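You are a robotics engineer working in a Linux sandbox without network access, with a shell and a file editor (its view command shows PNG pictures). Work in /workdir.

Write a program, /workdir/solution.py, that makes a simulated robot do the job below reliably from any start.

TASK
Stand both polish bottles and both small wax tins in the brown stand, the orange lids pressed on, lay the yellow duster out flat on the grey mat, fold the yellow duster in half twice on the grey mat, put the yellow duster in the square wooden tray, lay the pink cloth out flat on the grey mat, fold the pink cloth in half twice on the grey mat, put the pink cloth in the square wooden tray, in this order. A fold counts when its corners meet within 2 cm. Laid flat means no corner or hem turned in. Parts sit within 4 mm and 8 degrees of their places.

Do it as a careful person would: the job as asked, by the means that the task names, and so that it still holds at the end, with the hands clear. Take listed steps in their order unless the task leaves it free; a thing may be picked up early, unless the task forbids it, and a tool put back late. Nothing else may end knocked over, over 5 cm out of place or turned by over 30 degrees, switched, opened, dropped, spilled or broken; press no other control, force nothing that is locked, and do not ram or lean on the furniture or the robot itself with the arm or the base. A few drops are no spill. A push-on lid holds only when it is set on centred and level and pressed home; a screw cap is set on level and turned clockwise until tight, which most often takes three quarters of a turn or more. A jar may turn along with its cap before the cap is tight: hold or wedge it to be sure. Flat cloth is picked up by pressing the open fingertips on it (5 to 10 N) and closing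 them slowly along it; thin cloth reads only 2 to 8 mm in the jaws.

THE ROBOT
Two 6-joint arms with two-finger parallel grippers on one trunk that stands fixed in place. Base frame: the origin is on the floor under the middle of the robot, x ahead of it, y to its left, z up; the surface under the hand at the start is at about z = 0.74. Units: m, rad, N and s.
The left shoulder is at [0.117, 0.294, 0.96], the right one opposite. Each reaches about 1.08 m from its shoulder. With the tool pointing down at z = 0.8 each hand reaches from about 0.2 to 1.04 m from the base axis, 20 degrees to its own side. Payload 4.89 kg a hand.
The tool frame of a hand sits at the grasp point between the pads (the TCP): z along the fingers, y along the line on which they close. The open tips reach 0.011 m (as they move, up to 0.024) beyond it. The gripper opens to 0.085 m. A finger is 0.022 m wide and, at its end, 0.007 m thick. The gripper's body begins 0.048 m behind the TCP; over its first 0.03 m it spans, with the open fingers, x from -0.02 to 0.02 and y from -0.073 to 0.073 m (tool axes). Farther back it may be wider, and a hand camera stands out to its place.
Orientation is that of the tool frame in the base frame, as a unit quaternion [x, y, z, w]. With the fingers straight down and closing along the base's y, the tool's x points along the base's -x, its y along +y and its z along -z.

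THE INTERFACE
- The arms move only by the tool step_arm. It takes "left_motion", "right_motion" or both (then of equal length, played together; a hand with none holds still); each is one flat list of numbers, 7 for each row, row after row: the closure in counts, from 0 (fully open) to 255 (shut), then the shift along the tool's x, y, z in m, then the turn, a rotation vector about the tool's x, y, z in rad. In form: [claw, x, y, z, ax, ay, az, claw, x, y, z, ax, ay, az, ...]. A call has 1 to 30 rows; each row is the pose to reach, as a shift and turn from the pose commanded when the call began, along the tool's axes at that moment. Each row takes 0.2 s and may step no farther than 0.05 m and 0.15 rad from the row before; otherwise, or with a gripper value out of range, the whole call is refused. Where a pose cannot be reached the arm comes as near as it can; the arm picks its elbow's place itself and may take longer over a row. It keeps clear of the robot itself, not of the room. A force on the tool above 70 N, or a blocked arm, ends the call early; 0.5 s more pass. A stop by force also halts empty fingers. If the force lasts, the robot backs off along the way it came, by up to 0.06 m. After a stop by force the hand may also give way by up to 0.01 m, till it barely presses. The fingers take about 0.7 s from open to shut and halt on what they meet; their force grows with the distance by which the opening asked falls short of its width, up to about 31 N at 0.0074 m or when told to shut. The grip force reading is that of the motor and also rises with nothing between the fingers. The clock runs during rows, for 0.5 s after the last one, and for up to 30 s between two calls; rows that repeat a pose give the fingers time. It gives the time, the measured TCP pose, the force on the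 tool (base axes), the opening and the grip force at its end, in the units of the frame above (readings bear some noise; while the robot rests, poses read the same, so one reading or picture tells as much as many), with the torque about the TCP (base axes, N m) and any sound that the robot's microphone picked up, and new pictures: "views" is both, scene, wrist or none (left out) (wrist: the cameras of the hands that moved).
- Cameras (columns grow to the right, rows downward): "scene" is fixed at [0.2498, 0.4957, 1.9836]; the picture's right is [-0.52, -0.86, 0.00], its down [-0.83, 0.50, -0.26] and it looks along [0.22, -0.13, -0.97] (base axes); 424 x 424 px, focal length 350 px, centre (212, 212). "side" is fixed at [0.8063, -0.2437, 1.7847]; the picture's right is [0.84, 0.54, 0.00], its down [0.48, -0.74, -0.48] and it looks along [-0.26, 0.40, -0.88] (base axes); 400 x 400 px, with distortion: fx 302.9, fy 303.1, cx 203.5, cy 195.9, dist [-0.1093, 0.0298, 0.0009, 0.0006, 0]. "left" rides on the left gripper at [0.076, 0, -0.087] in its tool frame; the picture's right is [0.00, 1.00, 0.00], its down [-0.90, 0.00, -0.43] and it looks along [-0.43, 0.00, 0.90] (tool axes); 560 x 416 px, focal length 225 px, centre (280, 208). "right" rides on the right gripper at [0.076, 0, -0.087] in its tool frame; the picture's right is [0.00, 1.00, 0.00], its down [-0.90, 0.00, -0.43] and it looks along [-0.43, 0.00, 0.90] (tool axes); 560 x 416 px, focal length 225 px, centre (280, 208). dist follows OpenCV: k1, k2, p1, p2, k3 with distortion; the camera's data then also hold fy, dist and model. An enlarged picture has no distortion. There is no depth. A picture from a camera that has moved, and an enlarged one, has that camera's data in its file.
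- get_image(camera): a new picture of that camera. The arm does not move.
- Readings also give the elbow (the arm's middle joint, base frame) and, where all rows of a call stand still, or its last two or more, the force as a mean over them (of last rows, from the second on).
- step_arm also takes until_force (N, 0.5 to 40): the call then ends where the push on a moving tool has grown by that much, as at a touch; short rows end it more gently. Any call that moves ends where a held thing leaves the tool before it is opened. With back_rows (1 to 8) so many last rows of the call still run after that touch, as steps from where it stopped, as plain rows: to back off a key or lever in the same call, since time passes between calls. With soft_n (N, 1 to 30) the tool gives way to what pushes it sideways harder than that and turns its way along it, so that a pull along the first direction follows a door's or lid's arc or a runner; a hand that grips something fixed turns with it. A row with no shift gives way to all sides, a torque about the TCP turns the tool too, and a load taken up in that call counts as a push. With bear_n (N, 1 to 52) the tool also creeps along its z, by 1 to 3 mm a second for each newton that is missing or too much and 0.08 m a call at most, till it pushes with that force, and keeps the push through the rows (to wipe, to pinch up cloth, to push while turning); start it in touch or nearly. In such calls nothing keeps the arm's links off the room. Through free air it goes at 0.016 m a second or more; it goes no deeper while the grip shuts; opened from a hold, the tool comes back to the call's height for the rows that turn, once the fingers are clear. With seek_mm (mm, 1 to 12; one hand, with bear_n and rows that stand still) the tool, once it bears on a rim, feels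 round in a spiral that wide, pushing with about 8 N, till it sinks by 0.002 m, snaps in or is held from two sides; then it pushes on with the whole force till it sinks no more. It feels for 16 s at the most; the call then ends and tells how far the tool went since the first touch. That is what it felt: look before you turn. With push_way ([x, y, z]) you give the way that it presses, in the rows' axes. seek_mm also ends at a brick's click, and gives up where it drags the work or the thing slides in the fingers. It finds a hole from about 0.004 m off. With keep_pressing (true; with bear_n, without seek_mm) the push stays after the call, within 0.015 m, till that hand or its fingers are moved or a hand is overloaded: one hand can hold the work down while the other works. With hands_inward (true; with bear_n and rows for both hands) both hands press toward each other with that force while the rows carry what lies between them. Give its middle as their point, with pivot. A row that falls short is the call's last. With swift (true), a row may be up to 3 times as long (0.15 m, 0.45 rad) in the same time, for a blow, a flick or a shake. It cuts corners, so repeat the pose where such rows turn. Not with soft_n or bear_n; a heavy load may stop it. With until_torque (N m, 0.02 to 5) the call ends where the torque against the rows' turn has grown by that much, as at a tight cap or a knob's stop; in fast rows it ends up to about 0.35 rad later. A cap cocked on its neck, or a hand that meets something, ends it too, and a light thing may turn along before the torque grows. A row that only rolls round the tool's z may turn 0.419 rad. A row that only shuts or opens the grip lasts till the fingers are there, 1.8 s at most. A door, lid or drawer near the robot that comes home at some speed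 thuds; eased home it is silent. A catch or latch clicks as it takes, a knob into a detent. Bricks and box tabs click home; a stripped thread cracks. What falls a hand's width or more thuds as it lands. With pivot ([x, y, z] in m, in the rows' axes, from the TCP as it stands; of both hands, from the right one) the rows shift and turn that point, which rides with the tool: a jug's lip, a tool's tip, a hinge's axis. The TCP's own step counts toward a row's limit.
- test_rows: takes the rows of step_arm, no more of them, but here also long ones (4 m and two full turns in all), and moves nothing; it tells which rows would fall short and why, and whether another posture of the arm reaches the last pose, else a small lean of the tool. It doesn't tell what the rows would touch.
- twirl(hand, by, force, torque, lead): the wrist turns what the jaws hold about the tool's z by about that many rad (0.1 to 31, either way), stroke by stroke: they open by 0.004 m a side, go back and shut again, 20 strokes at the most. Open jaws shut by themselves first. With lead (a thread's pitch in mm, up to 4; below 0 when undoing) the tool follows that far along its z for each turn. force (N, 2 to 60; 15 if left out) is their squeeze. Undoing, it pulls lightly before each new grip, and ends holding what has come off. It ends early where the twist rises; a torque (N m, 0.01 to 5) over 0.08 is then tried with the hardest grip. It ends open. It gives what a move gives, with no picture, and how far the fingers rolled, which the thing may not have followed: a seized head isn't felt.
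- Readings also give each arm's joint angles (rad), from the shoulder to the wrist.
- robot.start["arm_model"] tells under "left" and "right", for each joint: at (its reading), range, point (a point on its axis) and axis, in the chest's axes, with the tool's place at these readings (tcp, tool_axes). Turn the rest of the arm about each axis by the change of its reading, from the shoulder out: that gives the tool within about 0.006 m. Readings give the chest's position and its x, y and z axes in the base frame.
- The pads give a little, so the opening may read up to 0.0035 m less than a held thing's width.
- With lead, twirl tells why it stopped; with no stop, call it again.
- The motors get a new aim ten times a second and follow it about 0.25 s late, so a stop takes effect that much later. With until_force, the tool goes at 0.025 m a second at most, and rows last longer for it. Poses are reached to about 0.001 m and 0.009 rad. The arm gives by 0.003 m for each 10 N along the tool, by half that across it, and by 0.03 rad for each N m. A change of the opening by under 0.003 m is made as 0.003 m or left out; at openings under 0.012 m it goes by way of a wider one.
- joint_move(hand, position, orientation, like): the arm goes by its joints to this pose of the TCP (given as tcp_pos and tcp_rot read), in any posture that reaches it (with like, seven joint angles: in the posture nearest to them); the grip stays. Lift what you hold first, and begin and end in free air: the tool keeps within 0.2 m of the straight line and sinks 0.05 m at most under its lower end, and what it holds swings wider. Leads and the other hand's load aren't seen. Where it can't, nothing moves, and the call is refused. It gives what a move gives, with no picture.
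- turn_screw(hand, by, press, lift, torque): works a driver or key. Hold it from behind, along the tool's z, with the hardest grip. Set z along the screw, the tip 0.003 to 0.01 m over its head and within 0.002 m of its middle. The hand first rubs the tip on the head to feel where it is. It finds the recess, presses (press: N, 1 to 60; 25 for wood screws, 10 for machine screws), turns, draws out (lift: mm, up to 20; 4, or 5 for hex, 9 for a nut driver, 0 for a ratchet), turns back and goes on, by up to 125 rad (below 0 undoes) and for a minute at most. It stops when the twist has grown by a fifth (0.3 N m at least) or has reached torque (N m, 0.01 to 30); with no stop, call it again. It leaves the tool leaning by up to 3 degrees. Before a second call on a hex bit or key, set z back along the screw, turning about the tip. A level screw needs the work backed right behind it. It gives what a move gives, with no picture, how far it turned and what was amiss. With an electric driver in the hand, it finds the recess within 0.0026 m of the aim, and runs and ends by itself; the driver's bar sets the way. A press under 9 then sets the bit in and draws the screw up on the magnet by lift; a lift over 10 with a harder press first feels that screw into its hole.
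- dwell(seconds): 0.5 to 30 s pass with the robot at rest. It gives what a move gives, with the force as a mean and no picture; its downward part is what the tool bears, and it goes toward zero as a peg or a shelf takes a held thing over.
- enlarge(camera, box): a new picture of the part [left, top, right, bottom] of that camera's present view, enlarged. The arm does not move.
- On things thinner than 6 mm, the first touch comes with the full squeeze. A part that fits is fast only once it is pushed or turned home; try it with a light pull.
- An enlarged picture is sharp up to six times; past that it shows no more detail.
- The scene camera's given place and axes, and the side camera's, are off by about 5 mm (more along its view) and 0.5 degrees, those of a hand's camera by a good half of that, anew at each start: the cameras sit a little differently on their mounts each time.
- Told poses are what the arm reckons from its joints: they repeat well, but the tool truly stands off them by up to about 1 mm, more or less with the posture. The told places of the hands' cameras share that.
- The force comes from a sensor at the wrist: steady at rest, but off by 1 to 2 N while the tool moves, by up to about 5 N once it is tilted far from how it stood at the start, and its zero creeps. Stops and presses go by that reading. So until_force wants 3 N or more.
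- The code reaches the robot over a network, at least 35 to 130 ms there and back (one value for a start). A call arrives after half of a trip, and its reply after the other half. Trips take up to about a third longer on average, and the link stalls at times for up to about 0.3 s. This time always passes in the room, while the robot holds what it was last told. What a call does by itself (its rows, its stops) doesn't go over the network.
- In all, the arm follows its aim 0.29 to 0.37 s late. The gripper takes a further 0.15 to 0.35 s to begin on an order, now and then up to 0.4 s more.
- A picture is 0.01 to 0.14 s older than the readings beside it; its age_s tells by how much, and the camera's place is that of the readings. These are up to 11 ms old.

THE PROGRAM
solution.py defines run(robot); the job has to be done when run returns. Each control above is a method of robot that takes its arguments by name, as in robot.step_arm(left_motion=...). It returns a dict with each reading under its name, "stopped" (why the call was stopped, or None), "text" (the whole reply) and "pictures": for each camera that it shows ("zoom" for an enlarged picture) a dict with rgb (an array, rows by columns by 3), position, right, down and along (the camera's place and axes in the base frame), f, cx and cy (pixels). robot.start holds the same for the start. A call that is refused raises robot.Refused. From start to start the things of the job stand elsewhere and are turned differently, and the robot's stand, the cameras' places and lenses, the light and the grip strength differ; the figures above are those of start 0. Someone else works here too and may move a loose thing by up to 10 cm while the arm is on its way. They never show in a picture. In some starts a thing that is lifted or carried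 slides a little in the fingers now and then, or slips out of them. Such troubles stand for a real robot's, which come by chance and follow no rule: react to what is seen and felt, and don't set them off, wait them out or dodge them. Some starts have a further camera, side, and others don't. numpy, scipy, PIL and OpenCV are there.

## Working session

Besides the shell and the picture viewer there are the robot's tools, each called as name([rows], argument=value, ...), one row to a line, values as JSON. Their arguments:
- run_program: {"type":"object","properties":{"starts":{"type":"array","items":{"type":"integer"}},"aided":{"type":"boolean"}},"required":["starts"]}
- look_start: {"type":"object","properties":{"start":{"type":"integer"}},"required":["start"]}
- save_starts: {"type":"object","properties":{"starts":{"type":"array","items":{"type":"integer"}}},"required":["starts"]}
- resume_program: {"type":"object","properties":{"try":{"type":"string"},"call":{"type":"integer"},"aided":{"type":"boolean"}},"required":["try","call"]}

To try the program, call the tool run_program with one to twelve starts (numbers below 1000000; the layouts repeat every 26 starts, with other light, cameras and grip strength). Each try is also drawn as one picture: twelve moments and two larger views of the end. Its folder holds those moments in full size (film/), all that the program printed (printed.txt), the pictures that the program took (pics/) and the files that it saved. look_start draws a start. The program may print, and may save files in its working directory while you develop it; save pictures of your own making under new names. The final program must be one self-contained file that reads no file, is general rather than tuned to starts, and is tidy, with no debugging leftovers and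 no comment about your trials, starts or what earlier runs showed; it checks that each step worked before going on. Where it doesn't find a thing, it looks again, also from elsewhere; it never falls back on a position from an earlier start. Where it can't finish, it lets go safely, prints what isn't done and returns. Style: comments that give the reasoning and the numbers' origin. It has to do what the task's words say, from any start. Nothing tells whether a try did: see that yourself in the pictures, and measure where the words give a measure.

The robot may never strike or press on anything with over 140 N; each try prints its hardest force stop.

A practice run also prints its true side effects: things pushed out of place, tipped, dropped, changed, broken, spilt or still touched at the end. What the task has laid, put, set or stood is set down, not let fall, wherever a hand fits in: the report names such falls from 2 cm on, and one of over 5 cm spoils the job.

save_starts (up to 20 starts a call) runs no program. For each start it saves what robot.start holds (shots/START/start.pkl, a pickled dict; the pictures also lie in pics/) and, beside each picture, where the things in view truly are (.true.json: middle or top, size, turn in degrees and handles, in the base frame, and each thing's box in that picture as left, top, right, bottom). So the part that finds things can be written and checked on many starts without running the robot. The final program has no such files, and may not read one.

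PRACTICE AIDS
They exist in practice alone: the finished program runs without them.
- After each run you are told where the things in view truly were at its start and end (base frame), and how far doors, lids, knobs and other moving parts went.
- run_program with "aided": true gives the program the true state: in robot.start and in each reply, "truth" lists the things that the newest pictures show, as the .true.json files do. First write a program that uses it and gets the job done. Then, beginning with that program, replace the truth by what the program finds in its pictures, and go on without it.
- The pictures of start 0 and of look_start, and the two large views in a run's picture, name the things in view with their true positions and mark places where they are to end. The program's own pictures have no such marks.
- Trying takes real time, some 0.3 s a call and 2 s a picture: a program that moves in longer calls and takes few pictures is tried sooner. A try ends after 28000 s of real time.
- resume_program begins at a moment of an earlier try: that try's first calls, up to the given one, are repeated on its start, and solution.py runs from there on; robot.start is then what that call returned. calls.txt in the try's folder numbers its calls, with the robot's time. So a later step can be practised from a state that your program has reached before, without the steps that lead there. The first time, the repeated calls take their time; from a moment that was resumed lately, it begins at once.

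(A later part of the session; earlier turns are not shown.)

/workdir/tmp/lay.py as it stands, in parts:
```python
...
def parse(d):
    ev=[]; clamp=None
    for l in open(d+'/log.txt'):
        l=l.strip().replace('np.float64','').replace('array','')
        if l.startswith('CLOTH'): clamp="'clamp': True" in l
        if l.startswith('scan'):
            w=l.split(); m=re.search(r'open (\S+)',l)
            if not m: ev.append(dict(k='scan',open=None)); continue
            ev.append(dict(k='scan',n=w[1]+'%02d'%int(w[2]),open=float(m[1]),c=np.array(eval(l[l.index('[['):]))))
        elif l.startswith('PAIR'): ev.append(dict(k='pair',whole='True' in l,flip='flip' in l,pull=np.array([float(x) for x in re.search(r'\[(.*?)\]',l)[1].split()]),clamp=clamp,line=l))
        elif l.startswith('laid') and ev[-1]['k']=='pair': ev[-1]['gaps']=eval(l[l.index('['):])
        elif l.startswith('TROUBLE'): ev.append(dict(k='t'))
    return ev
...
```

View /workdir/tmp/m.png

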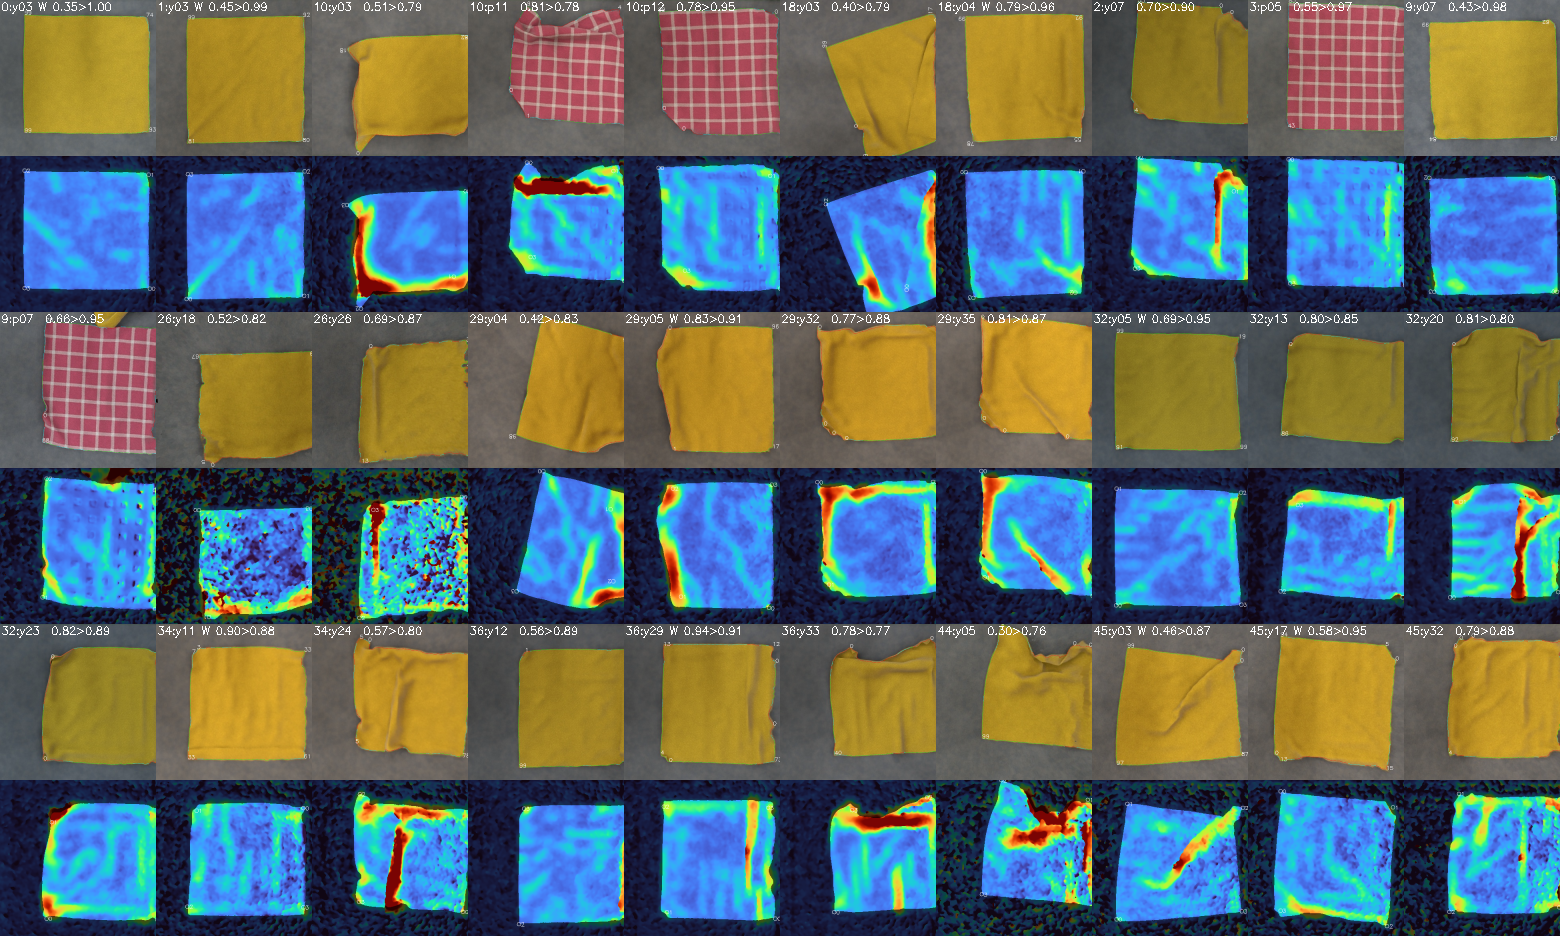

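```bash
cd /workdir; grep -h "TROUBLE" runs/024_*/log.txt | sed 's/row [0-9]*/row N/' | sort | uniq -c | sort -rn | cut -c1-250; f(){ grep -m$3 -B$4 "$2" runs/024_start$1/log.txt | sed 's/np.float64//g;s/array//g' | cut -c1-$5; echo; }; f 31 "no clear way" 1 7 200; f 32 "TROUBLE stopped" 2 5 330;  f 45 "fell short" 1 6 330; f 53 "fell short" 1 4 300; f 44 "no clear" 1 3 200; grep -h "TROUBLE stopped" -B3 runs/024_start34/log.txt | grep '!!' | head -2 | cut -c1-400; sed -n 75,156p src/10_arms.py
```

```text
     60 TROUBLE there is no clear way for the hands
     19 TROUBLE a pinch caught nothing
     15 TROUBLE stopped in row N (right hand): the arm was blocked (forearm on something outside); the commanded pose is now the measured one
      6 TROUBLE a hand fell short of its pose
      1 TROUBLE the lid is not where it was
      1 TROUBLE stopped in row N (right hand): the held thing left the tool; the commanded pose is now the measured one
      1 TROUBLE stopped in row N (left hand): the held thing left the tool; the commanded pose is now the measured one
  plans 8 1.13
PAIR 0.22 False 0.13 [-1.  0.] plain
  bear 371.5 [(0.7423, 4.44), (0.7407, 5.64)]
  shut 378.4 [(0.7436, 6.04, 0.0024), (0.7418, 9.61, 0.0024)]
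  lifted 379.8 [(0.0024, 12.7), (0.002, 20.6)]
  stretch 386.1 0.133524552848256 0.07896609963263537 [(([-0.5, -2.8,  0. ]), 0.0024), (([ 1.9,  6.9, -2.3]), 0.002)]
  laid 391.8 [0.0024, 0.002]
TROUBLE there is no clear way for the hands

  bear 367.1 [(0.7421, 4.34), (0.7406, 4.68)]
  shut 380.2 [(0.7434, 5.89, 0.002), (0.7418, 6.01, 0.0023)]
  lifted 381.8 [(0.0017, 21.4), (0.0023, 32.3)]
  stretch 387.4 0.12949293028413525 0.06899861284918571 [(([ 0.8,  0.2, -1. ]), 0.0017), (([ 1.5,  0.1, -0.1]), 0.0023)]
  !! 392.3 ['the right forearm leant on something, up to 27 N', 'stops so far: 1', 'stopped in row 20 (right hand): the arm was blocked (forearm on something outside); the commanded pose is now the measured one']
TROUBLE stopped in row 20 (right hand): the arm was blocked (forearm on something outside); the commanded pose is now the measured one
--
  stretch 825.5 0.2066864633154464 0.08131353668455363 [(([ 1.4, -2.9, -0.3]), 0.002), (([1.5, 3. , 0.1]), 0.0023)]
  !! 830.2 ['hardest press of base, trunk or arm so far: 46 N', 'stops so far: 1']
  laid 830.2 [0.002, 0.0023]
  !! 832.7 ['hardest press of base, trunk or arm so far: 46 N', 'stops so far: 1']
  !! 836.2 ['the right forearm leant on something, up to 81 N', 'hardest press of base, trunk or arm so far: 80 N', 'stops so far: 2', 'stopped in row 11 (right hand): the arm was blocked (forearm on something outside); the commanded pose is now the measured one']
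TROUBLE stopped in row 11 (right hand): the arm was blocked (forearm on something outside); the commanded pose is now the measured one

PAIR 0.81 True 0.28 [0. 1.] plain
  travel -0.014 2
  bear 509.9 [(0.7422, 5.62), (0.7418, 3.35)]
  shut 512.9 [(0.7435, 6.14, 0.0024), (0.743, 6.96, 0.002)]
  lifted 514.4 [(0.0024, 26.3), (0.002, 16.9)]
  !! 517.2 ['right hand out of reach, approached as far as the arm can: row 10 (row 10: the arm would meet the other arm; short by 0.029 m and 0.017 rad)']
TROUBLE a hand fell short of its pose

  plans 18 1.1
PAIR 0.24 False 0.22 [1. 0.] flip
  travel -0.008 2
  !! 1194.1 ['left hand out of reach, approached as far as the arm can: row 8 (row 8: the arm would meet the other arm; short by 0.013 m and 0.0 rad)']
TROUBLE a hand fell short of its pose

  plans 0 inf
  plans 64 1.29
PAIR 0.14 False 0.17 [1. 0.] plain
TROUBLE there is no clear way for the hands

  !! 574.0 ['the right forearm leant on something, up to 68 N', 'hardest press of base, trunk or arm so far: 68 N', 'stops so far: 1', 'stopped in row 3 (right hand): the arm was blocked (forearm on something outside); the commanded pose is now the measured one']
  !! 821.3 ['hardest press of base, trunk or arm so far: 68 N', 'stops so far: 1']
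    @cached_property
    def centres(self):
        """Of the balls: tool, two wrist links, forearm, elbow and upper arm."""
        bend = (UPPER_ARM ** 2 + self.span ** 2 - FOREARM ** 2) / (2 * UPPER_ARM * self.span)
        rise = np.arctan2(self.reach[:, 2], np.sum(self.reach * self.ahead, axis=1)) + np.arccos(np.clip(bend, -1, 1))
        upper = UPPER_ARM * (np.cos(rise)[:, None] * self.ahead + np.sin(rise)[:, None] * [0, 0, 1])
        elbow = self.shoulder + upper
        balls = [self.q[:, :3] + self.axes @ ball[:3] for ball in TOOL_BALLS]
        balls += [self.wrist - t * self.link for t in (0.05, 0.1, 0.125)]
        balls += [self.wrist - WRIST * self.link + t * self.outward for t in (0.06, 0.12, 0.16)]
        balls += [elbow + t * (self.reach - upper) for t in (0.17, 0.33, 0.5, 0.67, 0.83)]
        balls += [elbow - t * self.outward for t in (0.0, 0.08, 0.15)]
        balls += [elbow - INSET * self.outward - t * upper for t in (0.2, 0.4, 0.6, 0.8, 1.0)]
        return np.stack(balls, axis=1)

    def in_reach(self):
        return (self.span > SPAN[0]) & (self.span < SPAN[1]) & (np.abs(self.roll) < ROLL_LIMIT)

    def room(self, corner, boxes=()):
        """Clearance to the two walls that meet at corner, to boxes and, fingers aside, to the bench."""
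        gaps = [(corner - self.centres[:, :, :2]).min(axis=2) - self.RADII,
                self.centres[:, 3:, 2] - self.RADII[3:] - TABLE_Z]
        for low, high in boxes:
            outside = np.maximum(np.maximum(low - self.centres, self.centres - high), 0)
            gaps.append(np.linalg.norm(outside, axis=2) - self.RADII)
        return np.hstack(gaps).min(axis=1)

    def gap_to(self, other):
        """Clearance to the other arm, pose by pose (either may hold a single pose)."""
        d = np.linalg.norm(self.centres[:, :, None] - other.centres[:, None], axis=-1)
        return (d - self.RADII[:, None] - self.RADII).min(axis=(1, 2))


def tip_reach(gap):
    """How far the fingertips reach beyond the TCP: they swing on links of 0.057."""
    return np.sqrt(0.057 ** 2 - (gap / 2 - 0.006) ** 2) - 0.0327


def backed(poses, by):
    """The poses drawn back along the fingers: from where the tips are to be to where the TCP is."""
    q = np.array(poses, float)
    q[..., :3] -= by * frames(q)[:, :, 2].reshape(q[..., :3].shape)
    return q


def within_reach(hand, poses, back=0.0):
    """The poses, each leaned along the arm by the least angle that brings it into reach.

    With back, they give a point that far beyond the TCP, and the TCP's poses are returned.
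    """
    q = np.array(np.atleast_2d(poses), float)
    ahead = way(heading(hand, q)).T
    for _ in range(45):
        span = Posture(hand, backed(q, back)).span
        step = 0.02 * ((span > SPAN[1] - 0.003).astype(float) - (span < SPAN[0] + 0.003))
        if not step.any():
            break
        q[:, 4:6] += step[:, None] * ahead
    return backed(q if np.ndim(poses) == 2 else q[0], back)


def blend(paths, step=0.045):
    """Fills in waypoints, for all hands alike, till each step is short enough for one row."""
    paths = {hand: np.array(path, float) for hand, path in paths.items()}
    dense = {hand: [] for hand in paths}
    for i in range(1, len(next(iter(paths.values())))):
        count = 1
        for path in paths.values():
            d = path[i] - path[i - 1]
            turn = abs(d[3]) + np.hypot(d[4], d[5])
            count = max(count, int(np.ceil(max(np.linalg.norm(d[:3]) / step, turn / 0.14))))
        for hand, path in paths.items():
            dense[hand] += list(np.linspace(path[i - 1], path[i], count + 1)[1:])
    return {hand: np.array(rows) for hand, rows in dense.items()}


def thin_out(path, step):
    """Waypoints along the same path, evenly spaced; a radian of turn counts as 0.15 m."""
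    path = np.array(path)
    run = np.r_[0, np.cumsum(np.linalg.norm(np.diff(path[:, :4], axis=0) * [1, 1, 1, 0.15], axis=1))]
    marks = np.linspace(0, run[-1], int(run[-1] / step) + 2)
    return np.column_stack([np.interp(marks, run, column) for column in path.T])
```

```bash
cd /workdir; ls; wc -l src/*; cat build.sh; cat src/00_head.py src/10_arms.py
```

```text
__pycache__
build.sh
exp
log.txt
old
pics
runs
shots
solution.py
src
start0
tmp
    70 src/00_head.py
   156 src/10_arms.py
   186 src/20_camera.py
   251 src/30_rig.py
   339 src/40_parts.py
   196 src/50_scan.py
   247 src/55_hands.py
   495 src/60_cloth.py
    32 src/90_run.py
  1972 total
#!/bin/bash
# ./build.sh exp/x.py : dev build with that main;  ./build.sh dev : real main with logs;  ./build.sh final
cd /workdir
case "$1" in
 final) cat src/*.py | grep -v '# dev$' | python3 -c "
import sys,re
s=sys.stdin.read(); s=re.sub(r'\n{4,}','\n\n\n',s); print(s.rstrip())" > solution.py ;;
 dev) cat src/*.py > solution.py ;;
 *) cat src/*.py "$@" > solution.py ;;
esac
python3 -m py_compile solution.py && cp solution.py tmp/sol.py
"""Polish stand and cloth folding for a two-armed robot.

The job: stand two bottles and two tins in the stand and press the lids on; then, for each of two
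cloths, lay it flat on the mat, fold it twice and put it in the tray.

Everything is measured with the hand cameras, which are first calibrated on the mat's grain. Each
step is a loop of look, act and look again, so a slip or a moved thing only costs another round.
Lengths are in m, angles in rad, forces in N, all in the base frame unless said otherwise.
"""
import itertools
import pickle  # dev
import re
import time  # dev
from contextlib import suppress
from dataclasses import dataclass
from functools import cached_property

import cv2
import numpy as np
from scipy.optimize import least_squares
from scipy.spatial.transform import Rotation

np.set_printoptions(precision=4, suppress=True, linewidth=200)  # dev
_LOG = open('log.txt', 'w')  # dev
_T0 = time.time()  # dev
def note(*a): _LOG.write(' '.join(str(x) for x in a) + '\n'); _LOG.flush()  # dev

LEFT, RIGHT = 'left', 'right'
HANDS = (LEFT, RIGHT)
SIDE = {LEFT: 1, RIGHT: -1}

# The bench, which stands square to the robot. Its place is found anew at each start.
TABLE_Z = 0.740
MAT_Z = TABLE_Z + 0.002
MAT_HALF = np.array([0.275, 0.25])
BENCH = np.array([[-0.305, -0.585], [0.325, 0.585]])    # its corners, from the middle of the mat
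WALLS = BENCH[1] + 0.01             # the back wall and the left wall

JAW = 0.085                         # full opening


class Trouble(Exception):
    """A move or a step did not go as planned; the caller looks again and decides."""


def unit(v):
    return np.asarray(v, float) / (np.linalg.norm(v) + 1e-12)


def way(angle):
    """The level unit vector at this angle from the x axis."""
    return np.array([np.cos(angle), np.sin(angle)])


def bearing(v):
    return np.arctan2(v[1], v[0])


def across(v):
    """v turned a quarter turn to the left."""
    return np.array([-v[1], v[0]])


def wrap(angle, period=2 * np.pi):
    return (angle + period / 2) % period - period / 2


def dist(a, b):
    return float(np.linalg.norm(np.asarray(a) - np.asarray(b)))


# ---------------------------------------------------------------------------------------------
# Arm geometry
#
# A pose is six numbers: x, y, z, yaw, lean_x, lean_y. The tool points down, is turned by yaw and
# then leaned so that the fingers point along the lean vector by its length in rad. At yaw 0 the
# jaws close along y and the camera is on the robot's side. Straight blends of such poses never
# wind the wrist past its stop, as blends of quaternions might.
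# ---------------------------------------------------------------------------------------------
DOWN = np.diag([-1.0, 1.0, -1.0])
# Link lengths, read off robot.start["arm_model"].
SHOULDER = {hand: np.array([0.06, 0.42 * SIDE[hand], 0.96]) for hand in HANDS}
UPPER_ARM, FOREARM, INSET, WRIST, TOOL = 0.425, 0.392, 0.134, 0.0997, 0.2422
SPAN = (0.23, 0.803)    # shoulder to wrist: clear of the shoulder, and 2 % short of a straight arm
ROLL_LIMIT = 2.95       # the last joint stops at 3.05
# Balls (x, y, z, radius; tool axes) that cover fingers, knuckles, body, camera, cable box, wrist.
TOOL_BALLS = np.array([[0, 0, -0.01, 0.022], [0, 0.025, -0.055, 0.03], [0, -0.025, -0.055, 0.03],
                       [0, 0, -0.10, 0.043], [0.085, 0, -0.11, 0.035], [-0.05, 0, -0.11, 0.033],
                       [0, 0, -0.15, 0.045], [0, 0, -0.20, 0.045], [0, 0, -0.242, 0.05],
                       [0, 0, -0.275, 0.045]])


def pose(xy, z, yaw=0.0, lean=(0.0, 0.0)):
    return np.array([xy[0], xy[1], z, yaw, lean[0], lean[1]], float)


def raised(q, by):
    return q + np.array([0, 0, by, 0, 0, 0])


def at_height(q, z):
    return raised(q, z - q[2])


def frames(poses):
    """The tool's axes (as columns) for each pose."""
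    q = np.atleast_2d(poses)
    zero = np.zeros(len(q))
    lean = Rotation.from_rotvec(np.column_stack([q[:, 5], -q[:, 4], zero]))
    return (lean * Rotation.from_rotvec(np.column_stack([zero, zero, q[:, 3]]))).as_matrix() @ DOWN


def heading(hand, xy):
    """Bearing of the arm's plane when its wrist is over xy; the wrist sits INSET off that plane."""
    d = np.asarray(xy)[..., :2] - SHOULDER[hand][:2]
    inset = np.arcsin(np.minimum(1, INSET / np.linalg.norm(d, axis=-1)))
    return np.arctan2(d[..., 1], d[..., 0]) + SIDE[hand] * inset


class Posture:
    """Elbow-up inverse kinematics for a list of poses, with the arm as a chain of balls."""
    RADII = np.r_[TOOL_BALLS[:, 3], [0.047] * 11, [0.068] * 3, [0.062] * 5]

    def __init__(self, hand, poses):
        self.shoulder = SHOULDER[hand]
        self.q = q = np.atleast_2d(poses)
        self.axes = axes = frames(q)
        self.wrist = q[:, :3] - TOOL * axes[:, :, 2]
        psi = heading(hand, self.wrist)
        self.ahead = np.column_stack([np.cos(psi), np.sin(psi), 0 * psi])
        normal = np.column_stack([-np.sin(psi), np.cos(psi), 0 * psi])
        self.outward = SIDE[hand] * normal
        link = np.cross(axes[:, :, 2], normal)
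        self.link = link / np.linalg.norm(link, axis=1, keepdims=True)
        self.reach = self.wrist - WRIST * self.link + INSET * self.outward - self.shoulder
        self.span = np.linalg.norm(self.reach, axis=1)
        self.rough_roll = psi - q[:, 3]

    @cached_property
    def roll(self):
        x, z = self.axes[:, :, 0], self.axes[:, :, 2]
        roll = np.arctan2(np.sum(np.cross(x, self.link) * z, axis=1), -np.sum(self.link * x, axis=1))
        return self.rough_roll + wrap(roll - self.rough_roll)

    @cached_property
    def centres(self):
        """Of the balls: tool, two wrist links, forearm, elbow and upper arm."""
        bend = (UPPER_ARM ** 2 + self.span ** 2 - FOREARM ** 2) / (2 * UPPER_ARM * self.span)
        rise = np.arctan2(self.reach[:, 2], np.sum(self.reach * self.ahead, axis=1)) + np.arccos(np.clip(bend, -1, 1))
        upper = UPPER_ARM * (np.cos(rise)[:, None] * self.ahead + np.sin(rise)[:, None] * [0, 0, 1])
        elbow = self.shoulder + upper
        balls = [self.q[:, :3] + self.axes @ ball[:3] for ball in TOOL_BALLS]
        balls += [self.wrist - t * self.link for t in (0.05, 0.1, 0.125)]
        balls += [self.wrist - WRIST * self.link + t * self.outward for t in (0.06, 0.12, 0.16)]
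        balls += [elbow + t * (self.reach - upper) for t in (0.17, 0.33, 0.5, 0.67, 0.83)]
        balls += [elbow - t * self.outward for t in (0.0, 0.08, 0.15)]
        balls += [elbow - INSET * self.outward - t * upper for t in (0.2, 0.4, 0.6, 0.8, 1.0)]
        return np.stack(balls, axis=1)

    def in_reach(self):
        return (self.span > SPAN[0]) & (self.span < SPAN[1]) & (np.abs(self.roll) < ROLL_LIMIT)

    def room(self, corner, boxes=()):
        """Clearance to the two walls that meet at corner, to boxes and, fingers aside, to the bench."""
        gaps = [(corner - self.centres[:, :, :2]).min(axis=2) - self.RADII,
                self.centres[:, 3:, 2] - self.RADII[3:] - TABLE_Z]
        for low, high in boxes:
            outside = np.maximum(np.maximum(low - self.centres, self.centres - high), 0)
            gaps.append(np.linalg.norm(outside, axis=2) - self.RADII)
        return np.hstack(gaps).min(axis=1)

    def gap_to(self, other):
        """Clearance to the other arm, pose by pose (either may hold a single pose)."""
        d = np.linalg.norm(self.centres[:, :, None] - other.centres[:, None], axis=-1)
        return (d - self.RADII[:, None] - self.RADII).min(axis=(1, 2))


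def tip_reach(gap):
    """How far the fingertips reach beyond the TCP: they swing on links of 0.057."""
    return np.sqrt(0.057 ** 2 - (gap / 2 - 0.006) ** 2) - 0.0327


def backed(poses, by):
    """The poses drawn back along the fingers: from where the tips are to be to where the TCP is."""
    q = np.array(poses, float)
    q[..., :3] -= by * frames(q)[:, :, 2].reshape(q[..., :3].shape)
    return q


def within_reach(hand, poses, back=0.0):
    """The poses, each leaned along the arm by the least angle that brings it into reach.

    With back, they give a point that far beyond the TCP, and the TCP's poses are returned.
    """
    q = np.array(np.atleast_2d(poses), float)
    ahead = way(heading(hand, q)).T
    for _ in range(45):
        span = Posture(hand, backed(q, back)).span
        step = 0.02 * ((span > SPAN[1] - 0.003).astype(float) - (span < SPAN[0] + 0.003))
        if not step.any():
            break
        q[:, 4:6] += step[:, None] * ahead
    return backed(q if np.ndim(poses) == 2 else q[0], back)


def blend(paths, step=0.045):
    """Fills in waypoints, for all hands alike, till each step is short enough for one row."""
    paths = {hand: np.array(path, float) for hand, path in paths.items()}
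    dense = {hand: [] for hand in paths}
    for i in range(1, len(next(iter(paths.values())))):
        count = 1
        for path in paths.values():
            d = path[i] - path[i - 1]
            turn = abs(d[3]) + np.hypot(d[4], d[5])
            count = max(count, int(np.ceil(max(np.linalg.norm(d[:3]) / step, turn / 0.14))))
        for hand, path in paths.items():
            dense[hand] += list(np.linspace(path[i - 1], path[i], count + 1)[1:])
    return {hand: np.array(rows) for hand, rows in dense.items()}


def thin_out(path, step):
    """Waypoints along the same path, evenly spaced; a radian of turn counts as 0.15 m."""
    path = np.array(path)
    run = np.r_[0, np.cumsum(np.linalg.norm(np.diff(path[:, :4], axis=0) * [1, 1, 1, 0.15], axis=1))]
    marks = np.linspace(0, run[-1], int(run[-1] / step) + 2)
    return np.column_stack([np.interp(marks, run, column) for column in path.T])
```

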